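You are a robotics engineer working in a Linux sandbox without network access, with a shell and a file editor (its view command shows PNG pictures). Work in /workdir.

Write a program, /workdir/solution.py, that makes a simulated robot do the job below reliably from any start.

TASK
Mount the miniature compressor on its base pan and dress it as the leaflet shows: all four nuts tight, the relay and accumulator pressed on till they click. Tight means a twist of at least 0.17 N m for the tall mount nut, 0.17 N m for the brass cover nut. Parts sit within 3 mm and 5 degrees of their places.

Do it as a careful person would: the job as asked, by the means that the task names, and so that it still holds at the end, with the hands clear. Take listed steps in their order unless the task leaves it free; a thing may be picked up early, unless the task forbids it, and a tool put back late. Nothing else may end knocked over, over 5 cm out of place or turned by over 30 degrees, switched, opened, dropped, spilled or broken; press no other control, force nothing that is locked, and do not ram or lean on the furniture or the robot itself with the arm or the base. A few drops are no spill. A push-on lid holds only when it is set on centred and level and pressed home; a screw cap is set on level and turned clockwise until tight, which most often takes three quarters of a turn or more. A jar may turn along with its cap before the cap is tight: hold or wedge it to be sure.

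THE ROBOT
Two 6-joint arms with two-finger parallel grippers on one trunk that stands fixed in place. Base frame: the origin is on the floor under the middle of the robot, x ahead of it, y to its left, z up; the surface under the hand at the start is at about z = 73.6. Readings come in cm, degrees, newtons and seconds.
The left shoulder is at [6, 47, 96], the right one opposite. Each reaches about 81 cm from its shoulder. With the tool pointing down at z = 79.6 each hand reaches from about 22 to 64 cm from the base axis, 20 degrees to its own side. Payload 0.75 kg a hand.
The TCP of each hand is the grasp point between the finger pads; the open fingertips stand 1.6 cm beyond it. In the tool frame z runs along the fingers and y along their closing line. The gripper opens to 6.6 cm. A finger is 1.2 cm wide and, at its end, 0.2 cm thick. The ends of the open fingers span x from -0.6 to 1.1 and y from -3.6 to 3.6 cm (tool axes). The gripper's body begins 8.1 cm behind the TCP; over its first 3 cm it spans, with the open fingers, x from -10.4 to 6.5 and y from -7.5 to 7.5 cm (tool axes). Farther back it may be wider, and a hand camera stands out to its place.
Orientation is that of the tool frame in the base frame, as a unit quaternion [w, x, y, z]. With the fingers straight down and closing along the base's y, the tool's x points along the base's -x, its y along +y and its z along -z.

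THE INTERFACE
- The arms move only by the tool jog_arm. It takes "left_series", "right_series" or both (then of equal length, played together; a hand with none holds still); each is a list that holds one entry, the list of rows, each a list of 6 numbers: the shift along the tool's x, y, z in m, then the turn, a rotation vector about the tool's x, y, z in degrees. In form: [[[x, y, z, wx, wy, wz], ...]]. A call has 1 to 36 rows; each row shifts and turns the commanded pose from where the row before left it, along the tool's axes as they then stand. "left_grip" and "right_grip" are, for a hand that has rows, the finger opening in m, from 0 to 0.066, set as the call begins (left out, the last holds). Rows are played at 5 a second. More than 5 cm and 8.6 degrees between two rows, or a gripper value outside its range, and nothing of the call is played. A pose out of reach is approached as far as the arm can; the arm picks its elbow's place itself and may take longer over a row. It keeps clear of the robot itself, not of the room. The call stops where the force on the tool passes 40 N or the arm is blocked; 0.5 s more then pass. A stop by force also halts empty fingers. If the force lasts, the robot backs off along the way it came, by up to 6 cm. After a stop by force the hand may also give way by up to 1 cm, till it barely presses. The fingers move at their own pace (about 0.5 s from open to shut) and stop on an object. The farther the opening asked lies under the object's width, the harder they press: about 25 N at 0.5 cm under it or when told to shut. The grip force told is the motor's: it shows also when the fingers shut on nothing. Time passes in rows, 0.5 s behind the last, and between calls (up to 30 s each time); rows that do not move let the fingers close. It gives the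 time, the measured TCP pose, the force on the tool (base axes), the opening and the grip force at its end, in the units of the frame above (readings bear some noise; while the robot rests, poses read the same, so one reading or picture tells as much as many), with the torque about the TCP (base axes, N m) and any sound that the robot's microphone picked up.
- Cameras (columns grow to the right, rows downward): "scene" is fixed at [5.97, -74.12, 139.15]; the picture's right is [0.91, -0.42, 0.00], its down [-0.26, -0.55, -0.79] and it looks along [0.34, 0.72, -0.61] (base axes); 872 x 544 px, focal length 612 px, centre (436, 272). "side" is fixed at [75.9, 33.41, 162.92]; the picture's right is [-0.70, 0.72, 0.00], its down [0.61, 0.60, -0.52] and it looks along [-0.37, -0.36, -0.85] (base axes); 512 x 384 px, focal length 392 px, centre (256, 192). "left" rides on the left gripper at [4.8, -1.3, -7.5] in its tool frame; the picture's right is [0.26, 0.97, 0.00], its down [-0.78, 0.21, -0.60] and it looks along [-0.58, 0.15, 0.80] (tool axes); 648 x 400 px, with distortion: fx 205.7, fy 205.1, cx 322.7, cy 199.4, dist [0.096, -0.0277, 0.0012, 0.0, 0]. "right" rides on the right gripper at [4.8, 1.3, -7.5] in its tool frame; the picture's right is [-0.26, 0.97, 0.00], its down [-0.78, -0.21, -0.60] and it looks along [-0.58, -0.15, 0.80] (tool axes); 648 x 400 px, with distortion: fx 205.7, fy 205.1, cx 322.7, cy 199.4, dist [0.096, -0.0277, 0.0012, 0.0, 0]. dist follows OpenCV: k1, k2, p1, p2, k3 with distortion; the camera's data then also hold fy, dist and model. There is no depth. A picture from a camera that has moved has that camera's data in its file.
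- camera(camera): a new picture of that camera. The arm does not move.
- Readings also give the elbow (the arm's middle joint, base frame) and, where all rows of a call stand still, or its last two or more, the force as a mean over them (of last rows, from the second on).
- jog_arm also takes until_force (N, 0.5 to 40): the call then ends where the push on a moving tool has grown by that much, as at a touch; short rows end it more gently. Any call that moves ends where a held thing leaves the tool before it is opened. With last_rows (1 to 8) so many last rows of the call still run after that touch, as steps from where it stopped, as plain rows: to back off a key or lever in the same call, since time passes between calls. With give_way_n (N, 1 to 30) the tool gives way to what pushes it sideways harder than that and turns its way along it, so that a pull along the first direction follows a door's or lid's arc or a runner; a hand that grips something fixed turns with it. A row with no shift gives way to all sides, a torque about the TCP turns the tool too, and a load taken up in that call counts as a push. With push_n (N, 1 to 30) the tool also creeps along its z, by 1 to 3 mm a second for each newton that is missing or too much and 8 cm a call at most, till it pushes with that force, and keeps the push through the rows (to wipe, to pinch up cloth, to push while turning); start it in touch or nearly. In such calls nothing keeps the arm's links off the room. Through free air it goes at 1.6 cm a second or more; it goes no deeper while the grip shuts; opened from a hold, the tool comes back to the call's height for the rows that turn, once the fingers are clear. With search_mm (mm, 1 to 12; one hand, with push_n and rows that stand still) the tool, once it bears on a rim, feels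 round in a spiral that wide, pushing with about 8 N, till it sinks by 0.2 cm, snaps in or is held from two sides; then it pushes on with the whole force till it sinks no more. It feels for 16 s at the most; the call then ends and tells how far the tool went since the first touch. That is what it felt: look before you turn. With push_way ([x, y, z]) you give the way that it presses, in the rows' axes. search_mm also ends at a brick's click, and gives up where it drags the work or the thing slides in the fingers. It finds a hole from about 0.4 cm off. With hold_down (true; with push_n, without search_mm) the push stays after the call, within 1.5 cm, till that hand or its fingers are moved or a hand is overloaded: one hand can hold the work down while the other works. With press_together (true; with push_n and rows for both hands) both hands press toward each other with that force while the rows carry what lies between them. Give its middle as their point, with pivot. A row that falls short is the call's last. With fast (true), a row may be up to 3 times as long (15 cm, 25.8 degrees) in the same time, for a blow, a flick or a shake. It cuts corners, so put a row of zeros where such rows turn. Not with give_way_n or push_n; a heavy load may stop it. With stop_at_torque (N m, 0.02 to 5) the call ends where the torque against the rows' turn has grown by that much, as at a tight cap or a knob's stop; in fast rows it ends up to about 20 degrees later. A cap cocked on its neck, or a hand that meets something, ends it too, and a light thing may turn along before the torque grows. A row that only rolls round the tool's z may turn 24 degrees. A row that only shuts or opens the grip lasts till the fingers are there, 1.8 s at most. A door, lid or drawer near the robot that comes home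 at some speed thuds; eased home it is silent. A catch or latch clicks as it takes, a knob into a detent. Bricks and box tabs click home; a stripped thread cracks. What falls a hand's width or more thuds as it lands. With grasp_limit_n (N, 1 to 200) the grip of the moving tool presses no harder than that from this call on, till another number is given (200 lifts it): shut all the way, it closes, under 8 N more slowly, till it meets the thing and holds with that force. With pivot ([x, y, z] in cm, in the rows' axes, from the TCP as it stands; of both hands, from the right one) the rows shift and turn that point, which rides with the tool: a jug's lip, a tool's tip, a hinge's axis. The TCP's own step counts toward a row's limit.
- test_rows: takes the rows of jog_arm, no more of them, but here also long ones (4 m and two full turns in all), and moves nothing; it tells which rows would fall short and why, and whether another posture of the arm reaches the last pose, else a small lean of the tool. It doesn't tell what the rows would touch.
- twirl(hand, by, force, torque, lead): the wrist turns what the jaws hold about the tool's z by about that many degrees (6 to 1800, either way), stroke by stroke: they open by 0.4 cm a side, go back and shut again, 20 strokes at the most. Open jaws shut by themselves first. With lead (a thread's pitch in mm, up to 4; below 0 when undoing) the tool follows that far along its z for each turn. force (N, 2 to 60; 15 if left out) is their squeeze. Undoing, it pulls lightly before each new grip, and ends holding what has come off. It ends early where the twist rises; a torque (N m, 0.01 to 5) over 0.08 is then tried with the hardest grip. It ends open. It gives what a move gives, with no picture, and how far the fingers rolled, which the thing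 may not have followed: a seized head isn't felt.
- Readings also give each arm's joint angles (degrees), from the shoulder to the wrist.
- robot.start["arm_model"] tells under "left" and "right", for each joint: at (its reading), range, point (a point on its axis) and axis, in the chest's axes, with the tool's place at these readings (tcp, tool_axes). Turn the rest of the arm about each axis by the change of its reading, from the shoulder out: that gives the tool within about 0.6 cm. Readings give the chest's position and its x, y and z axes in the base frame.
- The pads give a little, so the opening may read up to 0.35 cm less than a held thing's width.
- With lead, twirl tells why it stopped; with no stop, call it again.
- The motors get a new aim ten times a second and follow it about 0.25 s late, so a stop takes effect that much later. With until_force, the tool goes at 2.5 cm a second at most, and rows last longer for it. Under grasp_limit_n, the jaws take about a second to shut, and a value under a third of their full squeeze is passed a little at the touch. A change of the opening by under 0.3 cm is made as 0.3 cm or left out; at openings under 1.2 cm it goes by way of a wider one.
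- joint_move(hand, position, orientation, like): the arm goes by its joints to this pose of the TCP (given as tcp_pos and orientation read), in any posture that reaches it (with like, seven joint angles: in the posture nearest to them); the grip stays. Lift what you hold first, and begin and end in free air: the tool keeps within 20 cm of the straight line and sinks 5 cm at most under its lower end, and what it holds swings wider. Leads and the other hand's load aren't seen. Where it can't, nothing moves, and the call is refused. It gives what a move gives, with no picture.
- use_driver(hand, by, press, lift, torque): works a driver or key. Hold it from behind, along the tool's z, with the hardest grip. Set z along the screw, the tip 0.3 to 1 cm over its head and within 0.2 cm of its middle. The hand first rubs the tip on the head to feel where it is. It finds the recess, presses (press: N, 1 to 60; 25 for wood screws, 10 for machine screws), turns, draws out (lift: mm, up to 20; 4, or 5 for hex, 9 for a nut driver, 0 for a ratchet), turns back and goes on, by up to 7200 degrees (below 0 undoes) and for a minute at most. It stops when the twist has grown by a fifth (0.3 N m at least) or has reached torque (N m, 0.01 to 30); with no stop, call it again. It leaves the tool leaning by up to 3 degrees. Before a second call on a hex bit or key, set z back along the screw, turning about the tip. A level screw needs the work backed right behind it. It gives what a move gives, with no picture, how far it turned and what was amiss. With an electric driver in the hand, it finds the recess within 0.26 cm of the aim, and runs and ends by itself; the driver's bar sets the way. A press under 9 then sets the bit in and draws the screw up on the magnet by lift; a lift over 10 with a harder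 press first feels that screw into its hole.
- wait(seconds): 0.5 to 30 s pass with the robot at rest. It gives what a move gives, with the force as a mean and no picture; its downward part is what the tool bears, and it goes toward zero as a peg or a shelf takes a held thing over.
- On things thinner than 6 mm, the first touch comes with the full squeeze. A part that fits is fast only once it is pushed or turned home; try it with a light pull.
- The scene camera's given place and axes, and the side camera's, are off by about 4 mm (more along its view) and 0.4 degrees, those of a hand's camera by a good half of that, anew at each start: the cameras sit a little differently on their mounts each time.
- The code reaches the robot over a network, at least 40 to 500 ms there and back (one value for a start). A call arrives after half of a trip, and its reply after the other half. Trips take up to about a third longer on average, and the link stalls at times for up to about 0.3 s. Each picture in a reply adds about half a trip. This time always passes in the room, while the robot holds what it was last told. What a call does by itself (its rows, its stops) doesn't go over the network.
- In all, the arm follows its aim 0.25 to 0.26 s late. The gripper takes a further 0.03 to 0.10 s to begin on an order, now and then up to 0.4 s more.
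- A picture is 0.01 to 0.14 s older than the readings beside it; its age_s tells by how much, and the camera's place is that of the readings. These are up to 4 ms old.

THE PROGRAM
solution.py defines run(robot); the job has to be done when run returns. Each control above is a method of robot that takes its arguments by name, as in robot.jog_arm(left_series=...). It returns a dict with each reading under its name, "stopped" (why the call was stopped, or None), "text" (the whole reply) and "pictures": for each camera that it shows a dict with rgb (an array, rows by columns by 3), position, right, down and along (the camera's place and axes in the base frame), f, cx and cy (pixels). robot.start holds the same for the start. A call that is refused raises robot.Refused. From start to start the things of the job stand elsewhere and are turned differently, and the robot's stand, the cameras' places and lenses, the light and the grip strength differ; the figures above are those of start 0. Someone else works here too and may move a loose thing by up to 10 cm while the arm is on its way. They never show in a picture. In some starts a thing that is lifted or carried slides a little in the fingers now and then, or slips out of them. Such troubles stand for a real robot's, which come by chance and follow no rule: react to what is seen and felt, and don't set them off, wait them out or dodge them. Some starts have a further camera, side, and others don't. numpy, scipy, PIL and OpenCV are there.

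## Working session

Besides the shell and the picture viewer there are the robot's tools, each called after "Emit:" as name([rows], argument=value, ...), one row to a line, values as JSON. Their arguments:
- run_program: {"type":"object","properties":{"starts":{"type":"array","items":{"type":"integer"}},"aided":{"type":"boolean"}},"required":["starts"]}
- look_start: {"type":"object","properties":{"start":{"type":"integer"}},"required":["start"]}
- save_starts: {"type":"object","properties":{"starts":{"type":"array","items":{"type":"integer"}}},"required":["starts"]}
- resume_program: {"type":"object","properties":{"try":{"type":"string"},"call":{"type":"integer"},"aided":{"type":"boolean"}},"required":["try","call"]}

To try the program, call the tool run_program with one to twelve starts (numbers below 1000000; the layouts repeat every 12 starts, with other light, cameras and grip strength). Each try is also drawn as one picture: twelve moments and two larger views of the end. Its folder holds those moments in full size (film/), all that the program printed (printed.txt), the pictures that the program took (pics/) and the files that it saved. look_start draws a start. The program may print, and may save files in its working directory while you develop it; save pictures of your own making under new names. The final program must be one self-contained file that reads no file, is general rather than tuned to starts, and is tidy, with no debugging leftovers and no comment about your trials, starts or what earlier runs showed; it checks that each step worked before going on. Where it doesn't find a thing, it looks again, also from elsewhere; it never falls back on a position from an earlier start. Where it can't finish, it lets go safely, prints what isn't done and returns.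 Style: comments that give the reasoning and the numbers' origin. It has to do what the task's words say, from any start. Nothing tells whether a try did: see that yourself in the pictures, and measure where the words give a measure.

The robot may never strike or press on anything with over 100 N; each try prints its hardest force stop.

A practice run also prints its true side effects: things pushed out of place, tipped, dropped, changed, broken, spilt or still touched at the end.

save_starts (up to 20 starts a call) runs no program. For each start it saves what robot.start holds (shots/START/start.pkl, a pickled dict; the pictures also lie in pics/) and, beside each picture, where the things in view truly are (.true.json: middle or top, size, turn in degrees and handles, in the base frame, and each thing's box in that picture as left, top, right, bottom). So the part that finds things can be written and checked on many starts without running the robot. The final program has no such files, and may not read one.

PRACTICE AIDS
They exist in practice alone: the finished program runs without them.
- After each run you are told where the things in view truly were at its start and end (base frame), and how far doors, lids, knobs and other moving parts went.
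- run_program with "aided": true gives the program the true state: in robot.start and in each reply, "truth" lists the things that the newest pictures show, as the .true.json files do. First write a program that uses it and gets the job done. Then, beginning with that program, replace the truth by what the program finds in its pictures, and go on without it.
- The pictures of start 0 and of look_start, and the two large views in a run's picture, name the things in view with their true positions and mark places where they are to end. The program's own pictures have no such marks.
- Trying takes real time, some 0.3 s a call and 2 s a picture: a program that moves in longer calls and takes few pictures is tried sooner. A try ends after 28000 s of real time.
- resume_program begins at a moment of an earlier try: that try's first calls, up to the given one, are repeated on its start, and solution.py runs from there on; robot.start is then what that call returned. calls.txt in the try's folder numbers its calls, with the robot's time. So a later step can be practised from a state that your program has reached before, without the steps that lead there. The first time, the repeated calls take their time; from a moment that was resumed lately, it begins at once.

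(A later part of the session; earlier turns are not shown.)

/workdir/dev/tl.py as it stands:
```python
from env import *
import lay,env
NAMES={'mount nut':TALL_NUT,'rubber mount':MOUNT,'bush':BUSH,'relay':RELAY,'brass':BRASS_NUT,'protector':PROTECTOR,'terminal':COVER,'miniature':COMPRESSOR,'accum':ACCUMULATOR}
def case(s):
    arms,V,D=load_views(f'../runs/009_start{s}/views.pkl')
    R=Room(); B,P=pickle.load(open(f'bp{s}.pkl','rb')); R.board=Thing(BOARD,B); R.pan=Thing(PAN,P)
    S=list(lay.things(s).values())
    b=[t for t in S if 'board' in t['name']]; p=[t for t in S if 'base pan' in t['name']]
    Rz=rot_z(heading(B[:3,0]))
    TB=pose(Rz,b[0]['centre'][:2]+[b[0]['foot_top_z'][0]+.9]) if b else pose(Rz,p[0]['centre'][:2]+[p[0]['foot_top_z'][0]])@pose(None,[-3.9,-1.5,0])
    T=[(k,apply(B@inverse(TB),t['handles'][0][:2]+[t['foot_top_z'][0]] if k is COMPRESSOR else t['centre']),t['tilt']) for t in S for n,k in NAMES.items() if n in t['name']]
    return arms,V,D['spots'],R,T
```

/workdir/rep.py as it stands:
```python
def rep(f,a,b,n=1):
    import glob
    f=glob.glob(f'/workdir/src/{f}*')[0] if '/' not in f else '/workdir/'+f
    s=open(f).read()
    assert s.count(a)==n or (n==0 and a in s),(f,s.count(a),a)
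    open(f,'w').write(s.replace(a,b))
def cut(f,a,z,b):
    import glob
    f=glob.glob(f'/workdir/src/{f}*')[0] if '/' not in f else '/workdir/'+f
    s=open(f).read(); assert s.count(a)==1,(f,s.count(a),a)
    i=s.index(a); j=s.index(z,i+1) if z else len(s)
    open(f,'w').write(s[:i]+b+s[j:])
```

```bash
cd /workdir && sed -n 1,270p src/80*
```

```text
# ---------------------------------------------------------------------------------------------
# The leaflet's steps.
# ---------------------------------------------------------------------------------------------

class Step:
    """One part's way into its seat, which is given in the frame of the pan or of the compressor.
    entry is the height above the seat at which part and seat first meet, catch that at which the
    part waits to be screwed or pressed home. From drop cm above that it gets there by itself. aside
    keeps it off the centre stud on its way down."""

    def __init__(self, kind, on_pan, seat, entry, catch=0.0, drop=0.35, most_lean=35, aside=(0, 0, 0)):
        self.kind, self.on_pan, self.seat = kind, on_pan, pose(None, seat)
        self.entry, self.catch, self.drop, self.most_lean, self.aside = entry, catch, drop, most_lean, np.array(aside)


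STUDS = STUD_CIRCLE + FEET
STEPS = [*[Step(MOUNT, True, stud + 2.1 * UP, 4.5, drop=2.3) for stud in STUDS],
         Step(COMPRESSOR, True, STUD_CIRCLE + 3.1 * UP, 2.6, most_lean=56),
         *[Step(BUSH, True, stud + 4.1 * UP, 2.4, drop=1.0) for stud in STUDS],
         *[Step(TALL_NUT, True, stud + 6.2 * UP, 0.8, 0.55, most_lean=2) for stud in STUDS],
         Step(ACCUMULATOR, False, (*SOCKET, 6.4), 1.05, 0.15, most_lean=56),
         Step(PROTECTOR, False, (*POCKET, 8.7), 0.75, 0.1, most_lean=25, aside=(0, -0.6, 0)),
         Step(RELAY, False, (*POST, 8.85), 0.7, 0.46, most_lean=25, aside=(0, 0.6, 0)),
         Step(COVER, False, (0, 0, 9.3), 2.1, drop=0.7),
         Step(BRASS_NUT, False, (0, 0, 11.6), 0.8, 0.5, most_lean=2)]
# Where the pan can be gripped (along its front rim and by its studs), and the middle of its weight.
PAN_HANDLES = np.vstack([slab([0.15 - PAN_HALF[0]], range(-9, 6, 2), [PAN_RIM + 0.25]), STUDS + 4.5 * UP])
PAN_MIDDLE = np.array([0, 2.2, 0])
# Points of the pan that have to be over the board, or it tips on its skids when the accumulator is pressed.
PAN_BEARING = np.array([[-2, -10.5, 0], [-2, 10.5, 0], [-5.5, 0, 0]])
LIFTING_REACH = 56   # how far from its shoulder a leaning hand can lift the compressor
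HOVER = 2.2          # the height above the entry from which a seat is last looked at
ROLL_END = 160.0     # the wrist's roll is used this far either way
TIGHT = 0.28         # N m: the task's 0.17, with a margin for the wrist's friction of up to 0.05
# Where the fingertips press on a part that clicks home: their height on it, and their opening.
PRESS_POINTS = {RELAY: (1.05, 0.8), ACCUMULATOR: (2.9, 1.2)}
NUTS = (TALL_NUT, BRASS_NUT)
TRIES = 6            # how often a step is begun before the job is given up


class Job(Hands):
    def __init__(self, robot):
        super().__init__(robot)
        self.sighted = None    # the arm that has last seen a seat from near, and the seat's owner
        self.unmoved = []      # parts that could not be got out of the pan's way
        self.placed = {}       # for each step, the part that is in its seat and the arm that put it there

    # The pan's place. A nut can be turned only with the tool upright, which an arm manages to
    # about 59 cm from its shoulder, and so the pan has to be drawn nearer.

    def reach_for_nuts(self, T):
        """For the pan at T, how much farther the better placed arm could reach over its studs."""
        nuts = apply(T, [*(STUDS + 6.2 * UP), STUD_CIRCLE + 14.7 * UP])
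        wrists = nuts + (WRIST_TO_TCP + 2 + HOVER + 1) * UP
        return max(60.0 - np.linalg.norm(wrists - arm.chain.shoulder, axis=1).max() for arm in self.arms)

    def wishes(self):
        """What may be asked of the pan's pose, the most first; each gives the cm to spare. Where no
        one place suits the nuts and the arm next to the compressor, the compressor goes in first, as
        near to that arm as may be."""
        for compressor in self.room.loose(COMPRESSOR):
            def within(reach, T):
                return reach - norm((apply(T, STUD_CIRCLE) - self.nearer_arm(compressor.at).chain.shoulder)[:2])

            return [lambda T: min(within(LIFTING_REACH + 2, T), self.reach_for_nuts(T)),
                    *(functools.partial(within, LIFTING_REACH + more) for more in (3, 7, 10))]
        return [self.reach_for_nuts]

    def from_edge(self, T):
        """How much nearer to the board's front edge the pan could stand."""
        return apply(inverse(self.room.board.T) @ T, PAN_BEARING)[:, 0].min() + BOARD_HALF[0]

    def in_the_way(self, workplace):
        return [part for part in self.room.loose() if part not in self.unmoved
                and self.room.leeway(apply(part.T, part.shape.skin), workplace, 1.2 if part.kind is COMPRESSOR else 3).min() < 0]

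    def drawn(self, handle, way):
        """The pan's pose once a handle is drawn along a way. Its middle swings in behind the handle
        like a trailer; 8 cm is the radius at which a plate of its size rubs."""
        T = self.room.pan.T
        lever = T[:3, :3] @ ((handle - PAN_MIDDLE) * [1, 1, 0])
        before = math.radians(wrap(heading(way) - heading(lever)))
        after = 2 * math.atan(math.tan(before / 2) * math.exp(-norm(way) * norm(lever) / (8 ** 2 + norm(lever) ** 2)))
        return shifted(T, way) @ pose(rot_z(math.degrees(before - after)), handle) @ pose(None, -handle)

    def pan_grip(self, arm, handle, way, cleared=()):
        """(cost, tool pose) of the best grip by which to draw a handle along a way."""
        pan = self.room.pan

        def extra_cost(arm, tool):
            if handle[2] < 3.0 and abs(tool[:3, 1] @ pan.T[:3, 0]) < 0.99:
                return math.inf
            # Across the fingers' closing line only friction holds.
            return 3 * (1 - (tool[:3, 1] @ unit(way)) ** 2) + strain(arm, shifted(tool, way))

        stance = Stance(HANDLE, pan.T @ pose(None, handle), Space(self.room, cleared), [arm], extra_cost=extra_cost)
        return stance.best_tool(arm, HANDLE.holds[stance.costs.argmin()])

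    def plan_draw(self, wish):
        """(workplace, arm, handle, way) that meets a wish with the least drawing, turning and clearing, or None."""
        room, plans = self.room, []
        for place in apply(room.board.T, slab(np.arange(-8, 4.1), np.arange(-6, 26.1), [0])):
            way = place - room.pan.at
            if wish(shifted(room.pan.T, way)) < -2:
                continue
            for handle, arm in itertools.product(PAN_HANDLES, self.arms):
                # The waist is too soft to shove the pan sideways, so an arm moves it in line with its shoulder.
                aslant = 90 - abs(90 - angle(way[:2], (arm.chain.shoulder - apply(room.pan.T, handle) - way / 2)[:2]))
                T = self.drawn(handle, way)
                if aslant < 30 and self.from_edge(T) > 0 and wish(T) > 1:
                    plans.append((0.6 * norm(way) + 0.3 * abs(rotvec(inverse(room.board.T) @ T)[2]) + (aslant / 15) ** 2,
                                  T, arm, handle, way))
        fixed = np.vstack([room.holder] + [apply(part.T, part.shape.skin) for part in self.unmoved])
        best = math.inf, None
        for cost, T, *draw in sorted(plans, key=lambda plan: plan[0]):
            if cost < best[0] and room.leeway(fixed, T, 1.5).min() > -0.7:
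                cleared = self.in_the_way(T)
                cost += 2 * sum(part.kind.span for part in cleared)
                if cost < best[0] - 1:
                    best = min(best, (cost + self.pan_grip(*draw, cleared)[0], (T, *draw)), key=lambda plan: plan[0])
        return best[1]

    def clear_way(self):
        """Move the loose parts out of the pan's way, the big ones first. Returns whether that could be done."""
        for compressor in self.room.loose(COMPRESSOR):
            arm = self.nearer_arm(compressor.at)
            self.plan_slide(arm, compressor, max(0.0, norm((compressor.at - arm.chain.shoulder)[:2]) - LIFTING_REACH))
        for _ in range(20):
            parts = self.in_the_way(self.room.workplace)
            if not parts:
                return True
            movable = next((part for part in sorted(parts, key=lambda part: -part.kind.span) if self.next_leg(part)), None)
            part = movable or parts[0]
            part = self.locate(part.kind, part)
            if part in self.in_the_way(self.room.workplace):
                if not self.next_leg(part):
                    if movable:
                        continue
                    self.unmoved.append(part)
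                    return False
                self.put_aside(part)
        raise Trouble("the pan's way could not be cleared")

    def draw_pan(self, arm, handle, way):
        pan = self.room.pan
        self.sight(arm, pan)
        tool = self.pan_grip(arm, handle, way)[1]
        if tool is None:
            raise Trouble("there is no room to grip the pan")
        # As deep as may be; the corner of a leaning fingertip is lower than its middle.
        tool = shifted(tool, (0.9 * abs(tool[2, 0]) - 0.25) * UP)
        arm.set_opening(2.4)
        self.travel(arm, backed_off(tool, 5))
        self.close_in(arm, tool, 5)
        arm.squeeze()
        # It slides at about 17 N, for which the soft joints need some 4 cm of lead. The lead is
        # kept in the joints' own terms, from how far they still trail. The aim's height gives way
        # to the vertical force, from before the start: pressed down, the pan would not slide.
        lead, rise, count = np.zeros(6), 0.0, math.ceil(norm(way) / 1.5)
        for number in range(-2, count + 5):
            goal = arm.joints_for(shifted(tool, np.clip(number / count, 0, 1) * way + rise * UP))
            start, end = arm.command, arm.holding(goal) + lead
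            arm.play([start + share * (end - start) for share in np.linspace(0.2, 1, 5)])
            log("   drawn", arm.miss(tool), arm.force, arm.opening)
            if arm.stopped or arm.opening < 0.1 or arm.miss(tool) @ unit(way) > norm(way) - 0.3:
                break
            lead += 0.6 * (goal - arm.q) * (number > 0)
            rise += 0.04 * (arm.force[2] + 2)
        if arm.stopped:
            self.room.barred.append(tool)
        self.room.move(pan, self.drawn(handle, arm.miss(tool) * [1, 1, 0]))
        arm.rest()
        arm.regain_command()
        arm.set_opening(2.4)
        arm.glide(backed_off(arm.tool, 6), 0.6)
        self.sighted = None

    def bring_pan_near(self):
        room = self.room
        for _ in range(6):
            room.workplace = room.pan.T
            for wish in self.wishes():
                # Once work has begun, the reserve in the reach takes up the pan's small shifts.
                if wish(room.pan.T) > (-0.3 if self.placed else 0.3):
                    return
                plan = self.plan_draw(wish)
                if plan:
                    break
            else:
                # From the board's front it cannot be drawn sideways, so it is first pushed back.
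                plan = self.plan_draw(lambda T: self.from_edge(T) - min(11.5, self.from_edge(room.pan.T) + 8))
                if not plan:
                    break
            room.workplace, *draw = plan
            log("DRAW", draw[0].hand, *draw[1:], apply(inverse(self.room.board.T), self.room.workplace[:3, 3]), rotvec(inverse(self.room.board.T) @ self.room.workplace)[2], [part.kind.name for part in self.in_the_way(self.room.workplace)])
            if self.clear_way():
                self.draw_pan(*draw)
                self.unmoved = []
                self.take_stock()
            log("PAN", apply(inverse(self.room.board.T), self.room.pan.at), rotvec(inverse(self.room.board.T) @ self.room.pan.T), wish(self.room.pan.T))
        raise Trouble("the pan could not be drawn into reach")

    # Seating a part

    def sight(self, arm, parent):
        """Look at the pan or the compressor with the arm that is to work on it: what is left of that
        arm's errors is then the same in the looking and in the doing."""
        if self.sighted != (arm, parent):
            on_pan = parent is self.room.pan
            views = self.look_round(apply(parent.T, STUD_CIRCLE + 5 * UP if on_pan else 7 * UP), None, 4, 18, arm)
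            fit = self.refit(parent, views, [0.5, 0.5, 0.2, 0.3, 0.3, 3], 1.0)
            if fit.support < BELIEVED:
                self.take_stock()
                raise Trouble("the pan is not where it was")
            self.room.move(parent, fit.T)
            self.sighted = arm, parent

    def goal(self, step, part, parent):
        def roll_used(arm, tool):
            return abs(MIRROR[arm.hand] * arm.joints_for(tool)[5] + ROLL_END) / 20 if step.most_lean < 5 else 0

        return Stance(part.kind, parent.T @ step.seat, Space(self.room, [part]), self.arms, step.entry + HOVER,
                      step.most_lean, 0.9, roll_used)

    def fetch(self, step, parent):
        """Get a part for this step into a hand that can seat it, by way of the board if it has to
        change hands or be turned over. Returns that arm."""
        part = None
        for _ in range(8):
            part = self.locate(step.kind, part)
            goal = self.goal(step, part, parent)
            leg = self.open_leg(part, [goal])
            if not leg:
                continue
            start, arm, hold, end = leg
            if end is goal:
                self.sight(arm, parent)
            self.take(arm, part, start, hold)
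            if end is goal:
                return arm
            self.set_down(arm, end)
        raise Trouble("the %s does not get nearer to its place" % step.kind.name)

    def insert(self, arm, step, parent):
        """Lower the held part as far as it goes without force. Returns the tool's pose with the part
        right home, and the part's foot in the tool frame."""
        part, kind = arm.held, step.kind
        tool = self.goal(step, part, parent).best_tool(arm, arm.hold, 4 if kind in NUTS else 12)[1]
        if tool is None:
            raise Trouble("the %s has turned in the fingers" % kind.name)
        self.travel(arm, shifted(tool, parent.T[:3, :3] @ step.aside + (step.entry + HOVER) * UP))
        for _ in range(3):
            fit = self.refit(parent, [self.check_hold(arm)], [0.06, 0.06, 0.02, 0.05, 0.05, 0.3])
            if fit.count > 45 and fit.support < BELIEVED:
                raise Trouble("the seat of the %s is not where it was" % kind.name)
            seat = (fit if fit.count > 45 else parent).T @ step.seat
            if kind is not COMPRESSOR:
                seat[:3, :3] = swing(part.axis, seat[:3, 2] * np.sign(part.axis[2])) @ part.T[:3, :3]
            tool = seat @ inverse(arm.hold)
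            foot = apply(inverse(tool), seat[:3, 3] + kind.foot)
            arm.glide(shifted(tool, (step.entry + 0.55) * UP), 0.5)
            if not arm.settle(shifted(tool, (step.entry + 0.45) * UP), foot, 0.09 if kind.rubber else 0.06, 0.25):
                arm.lift(HOVER)
                break
            log("  above", arm.miss(tool, foot), truth(self, part.kind, part.at))
            if kind.rubber:
                # Rubber is held so lightly that it would slide in the fingers unfelt, so this is looked for.
                hold = arm.hold
                arm.lower(tool, foot, step.entry - 0.5)
                self.check_hold(arm)
```

```bash
cd /workdir && sed -n 271,530p src/80*; cat dev/main.py dev/devlib.py
```

```text
                if norm(arm.hold[:3, 3] - hold[:3, 3]) < 0.3 and angle(arm.hold[:3, 2], hold[:3, 2]) < 10:
                    arm.lower(tool, foot, 0.3)
            elif arm.lower(tool, foot, step.catch - 0.3) > step.catch + 0.2 and kind not in NUTS:
                log("  stuck", arm.miss(tool, foot), arm.force, truth(self, part.kind, part.at))
                arm.pause(2, push_n=9, search_mm=2.5, push_way=(-arm.tool[2, :3]).tolist())
            miss = arm.miss(tool, foot)
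            log("  lowered", miss, arm.force, truth(self, part.kind, part.at))
            self.check_grip(arm)
            if miss[2] < step.catch + step.drop and norm(miss[:2]) < 0.45:
                return shifted(tool, miss * [0.5, 0.5, 0]), foot
            arm.rest()
            arm.lift(step.entry + 1.2 - miss[2])
        raise Trouble("the %s does not go into its seat" % kind.name)

    def confirm(self, arm, part, step, parent, proud):
        """See that the part sits where it should, or up to proud cm higher."""
        def sits(fit, within):
            miss = fit.T[:3, 3] - part.at
            miss[2] -= np.clip(miss[2], 0, proud)
            return fit.support > BELIEVED and norm(miss) < within and angle(fit.T[:3, 2], part.axis) < 25 * within

        if not sits(self.refit(part, [arm.look()], [0.2, 0.2, 0.1, 4, 4, 1]), 0.22):
            views = self.look_round(apply(part.T, part.kind.middle), part, 4, 14, arm)
            self.room.move(parent, self.refit(parent, views, [0.3, 0.3, 0.1, 0.2, 0.2, 2], 0.6).T)
            sights = self.room.sights(views, part, radius=part.kind.height + step.entry)
            fit = max((Fit(part.shape, shifted(part.T, rise * UP), sights).refine(LOOSE)
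                       for rise in np.arange(0, step.entry + 0.4, 0.4)), key=lambda fit: fit.gain)
            log("  confirm", fit.T[:3, 3] - part.at, angle(fit.T[:3, 2], part.axis), fit.support, fit.gain, snap(fit))
            if not sits(fit, 0.32):
                part.T, part.parent = fit.T, None
                del self.placed[step]
                raise Trouble("the %s does not sit in its place" % part.kind.name)

    # Pressing home

    @property
    def clicked(self):
        return any(arm.clicked for arm in self.arms)

    def press_till_click(self, arm, tool, point, pushes):
        for push in pushes:
            arm.press(tool, point, push)
            log("   press", push, arm.miss(tool, point), arm.force, arm.clicked)
            if arm.stopped or self.clicked:
                break
        arm.rest()
        arm.regain_command()

    def press_from_above(self, arm, part):
        """Press on the part's top with the fingertips. They can push harder than a grip, which
        slips at 25 N, and leave the part free to stand straight. Returns the arm that has done it:
        the given one, if that reaches."""
        height, opening = PRESS_POINTS[part.kind]
        tip = np.array([PAD[0], 0, FINGERTIP])

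        def best_tool():
            stance = Stance(part.kind, part.T, Space(self.room, [part]), [arm], slack=opening - 2 * part.kind.radius)
            return stance.best_tool(arm, pose(rot_y(180), tip) @ pose(None, -height * UP))[1]

        if best_tool() is None:
            arm = self.other(arm)
            self.sight(arm, part.parent)
        tool = best_tool()
        if tool is None:
            raise Trouble("the %s cannot be pressed from above" % part.kind.name)
        self.travel(arm, shifted(tool, 3 * UP))
        arm.set_opening(opening)
        arm.glide(shifted(tool, (part.kind.height / 2 - height + 0.5) * UP), 0.5)
        arm.settle(shifted(tool, (part.kind.height / 2 - height + 0.4) * UP), tip)
        arm.lower(tool, tip, -0.5)
        self.press_till_click(arm, tool, tip, (15, 20, 24, 28, 31, 34))
        arm.glide(shifted(tool, 3.5 * UP), 0.5)
        arm.set_opening(3.5)
        return arm

    # Screwing on

    def roll_to(self, arm, roll, **options):
        arm.roll(roll - MIRROR[arm.hand] * arm.command[5], **options)

    def start_thread(self, arm, step, parent):
        """Turn the nut under a light push, then draw the barely closed fingers off it. A nut that
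        has taken the thread stays behind; a firm pull would shift the pan."""
        nut = arm.held
        for _ in range(3):
            tool, foot = self.insert(arm, step, parent)
            arm.press(tool, foot, 4)
            self.roll_to(arm, ROLL_END, pace=12, grasp_limit_n=15)
            arm.rest()
            log("  turned", arm.miss(tool, foot), arm.force, arm.moment, truth(self, nut.kind, nut.at))
            arm.pause(grasp_limit_n=3)
            arm.lift(2.0)
            arm.pause(2)
            log("  pulled", arm.miss(tool), arm.force, arm.opening, truth(self, nut.kind, nut.at))
            if arm.opening < 2 * nut.kind.radius - 0.4:
                arm.held = None
                return
            arm.squeeze()
        raise Trouble("the %s does not take the thread" % nut.kind.name)

    def centre_on(self, arm, nut, step):
        """Find the nut between the open fingers. The two pictures are half a turn of the wrist apart,
        which cancels the errors in the camera's place."""
        views = []
        for roll in (ROLL_END - 70, -90):
            self.roll_to(arm, roll)
            views.append(arm.look())
        seat = nut.T = nut.parent.T @ step.seat
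        nut.T = shifted(seat, step.catch / 2 * UP)
        fit = self.refit(nut, views, [0.3, 0.3, 0.3, 0.5, 0.5, 1], 0.6)
        shift = (fit.T[:3, 3] - seat[:3, 3]) if fit.support > BELIEVED else None
        nut.T = seat
        log("  centre", shift, truth(self, nut.kind, nut.at))
        if shift is not None:
            self.room.move(self.room.pan, shifted(self.room.pan.T, shift * [1, 1, 0]))
        return shift is not None

    def pull_tight(self, arm):
        """Turn in small steps with the full grip. Once the nut bears, the twist grows by about 0.01 N m
        a degree. Returns whether the nut is tight."""
        twists = []
        while len(twists) < (35 if max(twists, default=0) > 0.1 else 8):
            arm.roll(2.0, still=3)
            twists.append(arm.moment[2])
            log("   twist", truth(self, TALL_NUT if arm.tool[2, 3] < self.room.board.at[2] + 11 else BRASS_NUT, arm.tool[:3, 3]), arm.q[5], arm.moment)
            if len(twists) > 1 and min(twists[-2:]) > TIGHT:
                return True
        # A weak grip slips before that; five readings need less of a margin than two.
        return np.convolve(twists, np.full(5, 0.2)).max() > TIGHT - 0.025

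    def tighten(self, arm, nut, step):
        """Run the nut down with a light grip, which slips at about 0.1 N m, and pull it tight. That
        takes six turns of 1 mm. Returns whether it is tight."""
        wide, origin = 2 * nut.kind.radius + 0.8, np.zeros(3)

        def aim(rise=0.0):
            R = arm.tool[:3, :3]
            return pose(swing(R[:, 2], -nut.axis) @ R, nut.at + (nut.kind.height / 2 + 0.6 + rise) * UP)

        if norm(arm.miss(aim(), origin)) > 3:
            self.travel(arm, pose(rot_z(heading(nut.at - arm.chain.shoulder)) @ rot_y(180), aim(2.5)[:3, 3]))
        snug = False
        for stroke in range(14):
            arm.set_opening(wide)
            if stroke == 0 or snug:
                arm.settle(aim(0.6), origin, 0.2, 0.5)
                if not self.centre_on(arm, nut, step):
                    return False
            self.roll_to(arm, -ROLL_END)
            if not arm.settle(aim(), origin, 0.12, 0.25):
                return False
            arm.rest(aim())
            log("  stroke", stroke, arm.miss(aim(), origin), arm.force, truth(self, nut.kind, nut.at))
            arm.squeeze(FULL_GRIP if snug else 11)
            if abs(arm.opening + 0.1 - 2 * nut.kind.radius) > 0.3:
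                snug = True
                continue
            if snug and self.pull_tight(arm):
                return True
            self.roll_to(arm, ROLL_END, pace=ROW_ROLL if stroke < 4 else 12, grasp_limit_n=11, stop_at_torque=0.07)
            snug = arm.stopped or stroke > 5
            log("   ran", arm.q[5], arm.moment, arm.opening, arm.stopped, arm.miss(aim(), origin))
        return False

    # The steps

    def place(self, step, parent):
        """Bring the step's part into its seat and leave it there."""
        self.bring_pan_near()
        if step.kind is COMPRESSOR:
            for part in self.room.loose():
                if part.kind is not COMPRESSOR and self.room.over_pan(part.at):
                    self.put_aside(self.locate(part.kind, part))
        arm = self.fetch(step, parent)
        part = arm.held
        arm.clicked = self.other(arm).clicked = False
        try:
            if part.kind in NUTS:
                self.start_thread(arm, step, parent)
            else:
                tool, foot = self.insert(arm, step, parent)
                if step.catch:
                    self.press_till_click(arm, tool, foot, (10, 14, 18))
                self.let_go(arm, 0.9)
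        except Trouble as trouble:
            log("  trouble over the seat", trouble)
            # What leaves the fingers over its seat may have stayed there, which is looked at next.
            if norm(((arm.tool @ arm.hold) - parent.T @ step.seat)[:2, 3]) > 1 or not self.has_lost(arm):
                raise
            self.let_go(arm, 2 * part.kind.radius)
        part.T, part.parent = parent.T @ step.seat, parent
        self.placed[step] = arm, part

    def mount(self, step):
        parent = self.room.pan if step.on_pan else next(part for part in self.room.parts if part.kind is COMPRESSOR)
        if step in self.placed:
            self.sight(self.placed[step][0], parent)
        else:
            self.place(step, parent)
        (arm, part), fast = self.placed[step], True
        if part.kind in NUTS:
            fast = self.tighten(arm, part, step)
            arm.rest()
            arm.set_opening(2 * part.kind.radius + 0.8)
            arm.glide(backed_off(arm.tool, 3.5), 0.6)
        elif part.kind in PRESS_POINTS:
            if not self.clicked:
                self.confirm(arm, part, step, parent, step.catch)
                arm = self.press_from_above(arm, part)
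            fast = self.clicked
        self.confirm(arm, part, step, parent, 0.0 if fast else step.catch)
        if not fast:
            raise Trouble("the %s does not get %s" % (part.kind.name, "tight" if part.kind in NUTS else "to click"))
        if step.catch or part.kind is COMPRESSOR:
            self.sighted = None    # these may have shifted the pan
        log("MOUNTED", part.kind.name, part.at, truth(self, part.kind, part.at))

    def attempt(self, action, *arguments):
        """Do something; after trouble, empty the hands and begin it again from a fresh look."""
        for tries_left in range(TRIES - 1, -1, -1):
            try:
                for arm in self.arms:
                    self.empty_hand(arm)
                if self.room.pan and not self.stock_taken:
                    self.take_stock()
                return action(*arguments)
            except (Trouble, self.robot.Refused) as trouble:
                log("TROUBLE", trouble)
                self.sighted = None
                if not tries_left:
                    raise Trouble(trouble) from trouble

    def withdraw(self):
        for arm in self.arms:
            if self.room.pan:
                self.park(arm)


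def run(robot):
    job, done = Job(robot), 0
    try:
        job.attempt(job.explore)
        job.attempt(job.bring_pan_near)
        for step in STEPS:
            job.attempt(job.mount, step)
            done += 1
        print("The compressor is mounted and dressed.")
    except Trouble as trouble:
        print("Stopped, as %s. Not mounted: %s." % (trouble, ", ".join(step.kind.name for step in STEPS[done:])))
    try:
        job.attempt(job.withdraw)
    except Trouble as trouble:
        print("The hands could not be parked, as %s." % trouble)
TRIES=3
def run(robot):
    global LOG; LOG=open('log.txt','w')
    import traceback
    if RESUME: job=restore('/workdir/runs/'+RESUME,robot)
    else: job=Job(Logged(robot)); job.next=0
    todo=[('explore',),('bring_pan_near',)]+[('mount',s) for s in STEPS]
    try:
        while job.next<min(UPTO,len(todo)):
            t=todo[job.next]
            if job.next not in SKIP: job.attempt(getattr(job,t[0]),*t[1:])
            job.next+=1
            checkpoint(job,str(job.next))
        print('DONE',job.robot.n,job.robot.last['clock'],time.process_time())
    except Trouble as t: print('GAVE UP',job.next,t); log('GAVE UP',t)
    except Exception: print(traceback.format_exc()[-600:]); log(traceback.format_exc()); return
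    job.attempt(job.withdraw)
import pickle, time, os, sys
np.set_printoptions(suppress=True, precision=2, linewidth=200)
def dump_views(views, name='views.pkl', **extra):
    out = []
    for v in views:
        out.append(dict(hand=v.arm.hand, told=v.told, opening=v.opening, png=cv2.imencode('.png', v.rgb)[1], focal=v.focal, centre=v.centre, dist=v.dist, mount=v.arm.mount, errors=v.arm.errors))
    pickle.dump(dict(views=out, **extra), open(name, 'wb'))
def load_views(name):
    D = pickle.load(open(name, 'rb')); arms = {}; views = []
    for d in D['views']:
        h = d['hand']
        if h not in arms:
            a = arms[h] = Arm.__new__(Arm); a.hand = h; a.chain = Chain(h, [6, -47 * MIRROR[h], 96]); a.mount = d['mount']; a.set_errors(d['errors'])
        arms[h].opening = d['opening']
        views.append(View(arms[h], dict(rgb=cv2.imdecode(d['png'], 1), f=d['focal'][0], fy=d['focal'][1], cx=d['centre'][0] + .5, cy=d['centre'][1] + .5, dist=d['dist']), d['told']))
    return [arms[h] for h in HANDS if h in arms], views, D
LOG = None
def log(*a):
    s = ' '.join(f'{x:.2f}' if isinstance(x, (float, np.floating)) else str(x) for x in a)
    if LOG: LOG.write(s + '\n'); LOG.flush()
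    else: print(s)
def overlay(fit, size=240, radius=None, centre=None, raw=False):
    ims=[]
    c = fit.T[:3,3] if centre is None else apply(fit.T, centre)
    radius = radius or 1.3*np.linalg.norm(np.vstack([s.corners for s in fit.shape.solids]), axis=1).max()
    for s in fit.sights:
        v=s.view; d=c-v.eye; z=unit(d); x=unit(np.cross(z,UP+[1e-3,0,0])); y=np.cross(z,x)
        a=np.linspace(-radius,radius,size); X,Y=np.meshgrid(a,a)
        im=cv2.remap(v.rgb,v.project(c+X[...,None]*x+Y[...,None]*y).astype(np.float32),None,cv2.INTER_CUBIC)[...,::-1]
        im=(255*(im/255.)**0.75).astype(np.uint8).copy()
        o=Outline(s,fit.shape,fit.T)
        if o.count and not raw:
            g,cl=o.nearest_edges(0.02); r=o.points-v.eye; r=r/(r@z)[:,None]*norm(d)
            for p,ok in zip(r,(cl>0.3)&(abs(g)<0.02+0.7*o.pixel)):
                cv2.circle(im,(int((p@x/radius+1)/2*(size-1)*16),int((p@y/radius+1)/2*(size-1)*16)),14,(0,255,0) if ok else (255,0,255),-1,cv2.LINE_AA,4)
        ims.append(im)
    return ims
class Logged:
    """Wraps the robot: counts and logs calls."""
    def __init__(self, robot, n=0): self._r=robot; self.start=robot.start; self.Refused=robot.Refused; self.n=n; self.last=robot.start
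    def __getstate__(self): return dict(n=self.n)
    def __setstate__(self, s): self.n=s['n']
    def __getattr__(self, name):
        if name.startswith('_'): raise AttributeError(name)
        def call(**kw):
            try: r=getattr(self._r,name)(**kw)
            except self._r.Refused as e: log('   REFUSED',name,str(e)[:300]); raise
            self.n+=1
            if name!='camera':
                self.last=r
                hs=[kw['hand']] if 'hand' in kw else [h for h in HANDS if h+'_series' in kw]
                extra=[l for l in r['text'].split('\n') if l and not l.startswith(('left_','right_','clock','chest'))]
                for h in hs: log('     #',self.n,name,h[0],len(kw.get(h+'_series',[[]])[0]),{k:v for k,v in kw.items() if k not in(h+'_series','hand','position','orientation','like')} or '',r['clock'],r[h+'_tcp_pos'],'F',r[h+'_force'],'w',r[h+'_gripper_width'],r[h+'_grip_force'],r['stopped'] or '',' | '.join(extra)[:400])
            return r
        return call
SNAPS=[0]
def snap(fit):
    SNAPS[0]+=1; os.makedirs('snap',exist_ok=True)
    big=fit.shape is COMPRESSOR.shape
    ims=overlay(fit,360 if big or fit.shape is PAN else 200,10 if big else None,[0,0,4] if big else None)
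    if ims: cv2.imwrite(f'snap/{SNAPS[0]:03d}.jpg',np.hstack(ims[:4]))
    return f'snap{SNAPS[0]}'
class _P(pickle.Pickler):
    def persistent_id(self,o):
        if isinstance(o,type) and globals().get(o.__name__) is o: return o.__name__
        if type(o) is Kind: return next(k for k,v in globals().items() if v is o)
        if type(o) is Shape: return next((k if v is o else k+'.shape' for k,v in globals().items() if v is o or (type(v) is Kind and v.shape is o)),None)
class _U(pickle.Unpickler):
    def persistent_load(self,k): return eval(k)
def checkpoint(job,name):
    _P(open(f'ck_{job.robot.n}.pkl','wb')).dump(job); log('CHECKPOINT',name,job.robot.n,'cpu',time.process_time())
def restore(path,robot=None):
    job=_U(open(path,'rb')).load()
    if robot: job.robot.__init__(robot,job.robot.n)
    return job
TNAMES={'tall nut':'mount nut','rubber mount':'rubber mount','red bush':'bush','relay':'relay','brass nut':'brass','protector':'protector','cover':'terminal','compressor':'miniature','accumulator':'accum','base pan':'base pan'}
def truth(J,kind,p):
    t=[t for t in getattr(J.robot,'last',{}).get('truth',[]) if TNAMES[kind.name] in t['name']]
    if not t: return ''
    t=min(t,key=lambda t:norm(np.array(t['centre'])-p)); return f"TRUE {t['handles'][0] if 'handles' in t else t['centre']} y{t['yaw']:.0f} t{t['tilt']}"
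KEEP=True
def keep(J,part,views):
    if KEEP:
        import io
        b=io.BytesIO(); _P(b).dump((J.room,part)); os.makedirs('close',exist_ok=True); dump_views(views,f'close/{SNAPS[0]:03d}.pkl',room=b.getvalue(),truth=J.robot.last.get('truth'))
    return ''
```

```bash
cd /workdir && ls dev runs/032_start19 | head -80; cat dev/q.py dev/t2.py; cat dev/dry.py; ls -t /tmp/*.py | head
```

```text
dev:
ba2.py
ba3.py
bp0.pkl
bp1.pkl
bp10.pkl
bp11.pkl
bp2.pkl
bp3.pkl
bp4.pkl
bp5.pkl
bp6.pkl
bp7.pkl
bp8.pkl
bp9.pkl
carve.py
close0.pkl
dd.py
devlib.py
dry.py
e1.py
e10.py
e11.py
e12.py
e13.py
e2.py
e3.py
e4.py
e5.py
e6.py
e7.py
e8.py
e9.py
env.py
ff
fitkin.py
kin.py
lag.npy
lag.py
lay.py
main.py
meas.py
occ.npy
plot.py
poses.py
q.py
room0.pkl
room1.pkl
room10.pkl
room11.pkl
room2.pkl
room3.pkl
room4.pkl
room5.pkl
room6.pkl
room7.pkl
room8.pkl
room9.pkl
sfm.py
snap
stiff.py
t1.py
t10.py
t11.py
t12.py
t2.py
t3.py
t4.py
t5.py
t6.py
t7.py
t8.py
t9.py
tips.py
tips2.py
tl.py
x1.py
xlib.py

runs/032_start19:
import sys,json; sys.path.insert(0,'/workdir')
import solution as S
from solution import *
def told(run,n,hand):
    j=json.load(open(f'/workdir/runs/{run}/pics/{n:03d}_{hand}.json'))
    u,_,vt=np.linalg.svd(np.column_stack([j['right'],j['down'],j['along']])); return pose(u@vt,j['position']),j
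def view(J,run,n,hand,opening):
    arm=J.arms[HANDS.index(hand)]; T,j=told(run,n,hand); j['rgb']=cv2.imread(f'/workdir/runs/{run}/pics/{n:03d}_{hand}.png')[...,::-1]; arm.opening=opening
    return View(arm,j,T)
from q import *
import io,glob,re
def blueness(fit,z):
    points = apply(fit.T, ring(PROTECTOR.radius, z, 24))
    samples = []
    for sight in fit.sights:
        facing = (unit(points - points.mean(0)) * unit(sight.view.eye - points)).sum(1) > 0.4
        samples += list(sight.view.colours(sight.view.project(points)[None])[0, facing & sight.shows(points)])
    return np.median([math.log((blue + 8) / (red + 8)) for red, _, blue in samples]) if len(samples) > 4 else math.nan
for f in sorted(glob.glob('../runs/0[23]*/log.txt')):
  for l in open(f):
    if l.startswith('INSPECT protector'):
        n=int(re.search(r'snap(\d+)',l)[1]); run=f.split('/')[2]
        if not os.path.exists(f'../runs/{run}/close/{n:03d}.pkl'): continue
        arms,V,D=load_views(f'../runs/{run}/close/{n:03d}.pkl'); R,p=S._U(io.BytesIO(D['room'])).load()
        fit=fit_part(R,p.kind,p.at,0.9,R.sights(V,p)); a=angle(fit.T[:3,2],UP)
        if a>120: fit.T=fit.T@pose(rot_x(180))
        o=fit_part(R,TALL_NUT,p.at,0.9,R.sights(V,p))
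        print(run,n,round(a),l.split()[-1],np.array([blueness(fit,.8),blueness(fit,-.8)])-blueness(fit,0),'spread %.2f'%norm(np.std([unit(v.eye-p.at) for v in V],axis=0)),np.array([fit.support,o.support,fit.gain,o.gain]))
sp=[]
for f in sorted(glob.glob('../runs/032*/close/*.pkl')):
    D=pickle.load(open(f,'rb')); R,p=S._U(io.BytesIO(D['room'])).load()
    sp.append(norm(np.std([unit(d['told'][:3,3]-p.at) for d in D['views']],axis=0)))
print(np.histogram(sp,np.arange(0,.81,.05)))
from tl import *
import sys,traceback
class Dry(Job):
    def __init__(self,arms,R):
        self.arms,self.room,self.sighted=arms,R,None; self.legs=[]; self.looks=0; self.placed={}; self.unmoved=[]
        for a in arms: a.q=PARK.copy(); a.held=None; a.opening=6.6
    def go(self,arm,way,**o): arm.q=way[-1]
    def look_round(self,centre,subject=None,count=3,distance=15.,arm=None):
        for a in self.arms: a.look=lambda:None; a.set_opening=lambda o,a=a:setattr(a,'opening',o)
        v=super().look_round(centre,subject,count,distance,arm); self.looks+=len(v)
        if len(v)<count: self.legs.append(f'FEW{len(v)}')
    def inspect(self,p): self.look_round(apply(p.T,p.kind.middle),p,4,11.5+1.5*p.kind.span); return True
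    def sight(self,arm,parent):
        if self.sighted!=(arm,parent): self.look_round(apply(parent.T, STUD_CIRCLE + 5 * UP if parent is self.room.pan else 7 * UP), None, 4, 18, arm); self.sighted=arm,parent
    def take_stock(self,r=()): pass
    def take(self,arm,part,st,hold):
        c,tool=st.best_tool(arm,hold); arm.opening=opening_for(part.kind,hold); self.travel(arm,backed_off(tool,part.kind.standoff))
        arm.held,arm.hold=part,inverse(tool)@part.T
        if part.kind is COMPRESSOR and arm.overreach(tool): w=self.plan_slide(arm,part,arm.overreach(tool))[0]; tool=shifted(tool,w); self.legs.append(f'SLIDE{w[:2].round()}{arm.overreach(tool):.1f}')
        arm.q=arm.joints_for(shifted(tool,2*UP)); arm.opening=part.kind.width(hold)
        self.legs.append(f'{part.kind.name.split()[-1][:3] if part.kind is not BRASS_NUT else "bra"}:{arm.hand[0]}{angle(tool[:3,2],-UP):.0f}'+(f'({c:.0f})' if c>2.5 else ''))
    def set_down(self,arm,st):
        c,tool=st.best_tool(arm,arm.hold,10); self.travel(arm,shifted(tool,st.rise*UP)); p=arm.held; p.T=tool@arm.hold; arm.held=None
        arm.q=arm.joints_for(backed_off(tool,p.kind.standoff)); self.legs[-1]+=f'>{angle(tool[:3,2],-UP):.0f}'+('L' if abs(p.T[2,2])<.5 else '')+(f'({c:.0f})' if c>2.5 else '')
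        if p.kind is COMPRESSOR: self.legs[-1]+=f'OVER{arm.overreach(tool):.1f}'
    def draw_pan(self,arm,handle,way):
        c,tool=self.pan_grip(arm,handle,way); B=inverse(self.room.board.T)@self.drawn(handle,way)
        self.legs.append(f'[DRAW {c:.1f} {arm.hand[0]} {handle.round()} lean{angle(tool[:3,2],-UP):.0f} {abs(tool[:3,1]@unit(way)):.1f} asl{angle(way[:2],(arm.chain.shoulder-tool[:3,3])[:2]):.0f}-> {B[:2,3].round(1)} {rotvec(B)[2]:.0f}]'); self.room.move(self.room.pan,self.drawn(handle,way))
    def mount(self,step):
        room=self.room; parent = room.pan if step.on_pan else next(part for part in room.parts if part.kind is COMPRESSOR)
        self.bring_pan_near(); arm=self.fetch(step,parent); p=arm.held; self.set_down(arm,self.goal(step,p,parent)); p.parent=parent; self.placed[step]=1; self.legs[-1]+='!'
env.LOG=open('/tmp/dry.txt','w')
for s in map(int,sys.argv[1:]):
    arms,V,sp,R,T=case(s); R0=env._U(open(f'room{s}.pkl','rb')).load(); R.clutter=R0.clutter; t=time.process_time()
    for k,p,tilt in T:
        m=min((m for m in R0.parts if m.kind is k),key=lambda m:norm(m.at-p))
        if norm(m.at-p)>0.8 or abs(angle(m.axis,UP)-tilt)>8 or tilt==0 and k is not COMPRESSOR: m=Thing(k.shape,pose(R.board.T[:3,:3]@rot_z(77*s)@rot_y(tilt),p),k)
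        m.parent=None; R.parts.append(m)
    for k,(n,*_) in KIT.items():
        for m in R0.parts:
            if m.kind is k and len(R.loose(k))<n and all(norm(m.at-o.at)>2 for o in R.parts): m.parent=None; R.parts.append(m)
    J=Dry(arms,R)
    try:
        J.bring_pan_near()
        for st in STEPS: J.mount(st)
    except Trouble as e: J.legs.append('TROUBLE '+str(e)+' '+'/'.join(f.name for f in traceback.extract_tb(e.__traceback__)))
    im=np.full((420,640,3),255,np.uint8); Bi=inverse(R.board.T); P=lambda p:(lambda p:(int(340-p[1]*6.5),int(190-p[0]*6.5)))(apply(Bi,p))
    for th in R.things():
        for p in apply(th.T,th.shape.skin): cv2.circle(im,P(p),1,(0,0,0) if not th.kind else (0,0,200),-1)
        if th.kind: cv2.putText(im,th.kind.name[:3],P(th.at),0,0.4,(200,0,0))
    for p in [*R.clutter,*R.lane]: cv2.circle(im,P(p),0,(0,160,0),-1)
    for a in arms:
        for r in (57,68): cv2.circle(im,P(a.chain.shoulder),int(r*6.5),(255,150,0))
    cv2.putText(im,str(s),(5,20),0,0.7,(0,0,0)); cv2.imwrite(f'/workdir/v/dry{s}.png',im)
    print(f'L{s} cpu {time.process_time()-t:.0f} legs {len(J.legs)} looks {J.looks}',' '.join(J.legs),flush=True)
/tmp/e.py
/tmp/p.py
```

```bash
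cd /workdir && ls runs/032_start19 | head -40; ls runs/032_start19/pics | head -50; cat /tmp/p.py; ls -t dev/*.py | head -5; cat dev/t1.py; du -sh runs; df -h . | tail -1
```

```text
calls.txt
ck_1044.pkl
ck_1200.pkl
ck_1265.pkl
ck_1312.pkl
ck_1403.pkl
ck_1529.pkl
ck_1628.pkl
ck_229.pkl
ck_277.pkl
ck_341.pkl
ck_377.pkl
ck_449.pkl
ck_515.pkl
ck_586.pkl
ck_780.pkl
ck_92.pkl
close
film
film.png
log.txt
pics
printed.txt
snap
solution.py
000_left.json
000_left.png
000_right.json
000_right.png
000_scene.json
000_scene.png
000_side.json
000_side.png
005_left.json
005_left.png
007_left.json
007_left.png
010_left.json
010_left.png
012_left.json
012_left.png
015_left.json
015_left.png
017_left.json
017_left.png
020_left.json
020_left.png
022_left.json
022_left.png
025_left.json
025_left.png
027_left.json
027_left.png
033_right.json
033_right.png
035_right.json
035_right.png
038_right.json
038_right.png
040_right.json
040_right.png
043_right.json
043_right.png
045_right.json
045_right.png
048_right.json
048_right.png
050_right.json
050_right.png
053_right.json
053_right.png
055_right.json
055_right.png
063_left.json
063_left.png
from rep import *
rep('70','and not hidden(centre[None], eye, screens, 0.0)[0]):','and not (subject and hidden(centre[None], eye, screens, 0.0)[0])):')
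rep('80','STUD_CIRCLE + 3.1 * UP, 2.6)','STUD_CIRCLE + 3.1 * UP, 2.6, most_lean=56)')
rep('80','''        return min(places, key=lambda T: norm(T[:3, 3] - room.pan.at) + 3 * len(self.in_the_way(T)))
''','''        return min(places, key=lambda T: 0.6 * norm(T[:3, 3] - room.pan.at) + 2 * sum(part.kind.span for part in self.in_the_way(T))
                   + 0.3 * min(self.skew(handle, T) for handle in PAN_HANDLES))
''')
rep('80','''    def choose_workplace(self):''','''    def skew(self, handle, workplace):
        """How far askew the pan would arrive if drawn by this handle. Its middle swings in behind
        the handle like a trailer; 8 cm is the radius at which a plate of its size rubs."""
        T = self.room.pan.T
        lever, way = T[:3, :3] @ ((handle - PAN_MIDDLE) * [1, 1, 0]), apply(workplace, handle) - apply(T, handle)
        before = math.radians(wrap(heading(way) - heading(lever)))
        after = 2 * math.atan(math.tan(before / 2) * math.exp(-norm(way) * norm(lever) / (8 ** 2 + norm(lever) ** 2)))
        return abs(rotvec(inverse(workplace) @ T)[2] + math.degrees(before - after))

    def choose_workplace(self):''')
cut('80','''        middle = apply(pan.T, (0, 1.5, 0))''','''            def extra_cost''','''        for own in PAN_HANDLES:
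            handle = apply(pan.T, own)
            way = apply(self.room.workplace, own) - handle

''')
rep('80','abs(skew + swerve) / 4','self.skew(own, self.room.workplace) / 4')
rep('80','''HOVER = 2.2 ''','''# Where the pan can be gripped (along its front rim and by its studs), and the middle of its weight.
PAN_HANDLES = np.vstack([slab([0.15 - PAN_HALF[0]], range(-9, 6, 2), [PAN_RIM + 0.25]), STUDS + 3.0 * UP])
PAN_MIDDLE = np.array([0, 1.5, 0])
HOVER = 2.2 ''')
dev/dry.py
dev/t3.py
dev/t2.py
dev/t1.py
dev/dd.py
from q import *
f=lambda c:[''.join('.' if x==math.inf else str(min(9,int(x))) for x in r) for r in c]
J=restore('../runs/032_start18/ck_666.pkl'); R=J.room
for p in R.loose(TALL_NUT):
    st=Stance(p.kind,p.T,Space(R,[p]),J.arms); print(apply(inverse(R.board.T),p.at),p.axis,f(st.costs))
for s in STEPS[7:10]: print(f(J.goal(s,p,R.pan).costs))
4.2G	runs
/dev/vda        252G  5.8G   76G   8% /
```

```bash
cd /workdir && cat dev/t3.py; ./mk; cd dev; time python3 t3.py 2>&1 | tail -80
```

```text
from q import *
f=lambda c:[''.join('.' if x==math.inf else str(min(9,int(x))) for x in r) for r in c]
J=restore('../runs/032_start17/ck_46.pkl'); R=J.room
p=R.loose(COVER)[0]; R.workplace=J.plan_draw(J.wishes()[0]) or J.plan_draw(J.wishes()[1]); R.workplace=R.workplace[0]
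c=R.loose(COMPRESSOR)[0]; J.plan_slide(J.arms[1],c,norm((c.at-J.arms[1].chain.shoulder)[:2])-56)
st,arm,hold,end=J.next_leg(p); t=st.best_tool(arm,hold)[1]; arm.q=arm.joints_for(shifted(t,2*UP)); arm.held=p; arm.hold=inverse(t)@p.T; arm.opening=5.66
c,t2=end.best_tool(arm,arm.hold,10); goal=arm.joints_for(shifted(t2,2*UP)); print(c,end.T[:3,3],arm.q,goal)
sp=Space(R,[p]); load=[s.at(arm.hold) for s in p.shape.solids]; ends=[arm.tool,arm.tool_at(goal)]
print([sp.clearance(e,5.66,load) for e in ends])
for lift in (10,14,19,25):
    height = lift + min(e[2, 3] for e in ends)
    up, down = np.clip([arm.joints_for(shifted(e, UP * max(0.0, height - e[2, 3])), strict=False) for e in ends],np.maximum(JOINT_LOW, [-180] * 4 + [15, -180]) - 3, JOINT_HIGH + 3)
    print(lift,down,np.array([sp.clearance(arm.tool_at(q),5.66,load) for q in joint_line(up,down)]),np.array([sp.clearance(arm.tool_at(q),5.66,load) for q in joint_line(down,goal)]))
print(JOINT_LOW,JOINT_HIGH)
J=restore('../runs/032_start23/ck_301.pkl'); R=J.room; arm=J.arms[0]
p=R.loose(MOUNT)[0]
st=Stance(MOUNT,pose(swing(UP,np.array([-.24,.97,0])),[51.62,-8.02,78.22]),Space(R,[p]),J.arms,3.5,53); print(f(st.costs))
h=min(MOUNT.holds,key=lambda h:norm(h[:3,2]-[-.87,0,-.5])); c,t=st.best_tool(arm,h); print(c,arm.joints_for(t),arm.joints_for(shifted(t,3.5*UP)),st.space.clearance(t,4.4))
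Traceback (most recent call last):
  File "/workdir/dev/t3.py", line 6, in <module>
    st,arm,hold,end=J.next_leg(p); t=st.best_tool(arm,hold)[1]; arm.q=arm.joints_for(shifted(t,2*UP)); arm.held=p; arm.hold=inverse(t)@p.T; arm.opening=5.66
                    ~~~~~~~~~~^^^
  File "/workdir/solution.py", line 1832, in next_leg
    more = self.stops(part, lying, passing)
  File "/workdir/solution.py", line 1823, in stops
    return [stop(pose(self.room.board.T[:3, :3], spot) @ rest) for spot in self.free_spots(part, passing) for rest in rests]
            ~~~~^^^^^^^^^^^^^^^^^^^^^^^^^^^^^^^^^^^^^^^^^^^^^^
  File "/workdir/solution.py", line 1819, in stop
    visits = sum(norm((T - U)[:3, 3]) < 2.5 and angle(T[:3, 2], U[:3, 2]) < 20 for U in part.stopovers)
                                                                                        ^^^^^^^^^^^^^^
AttributeError: 'Thing' object has no attribute 'stopovers'
real	0m1.088s
user	0m1.236s
sys	0m0.052s
```

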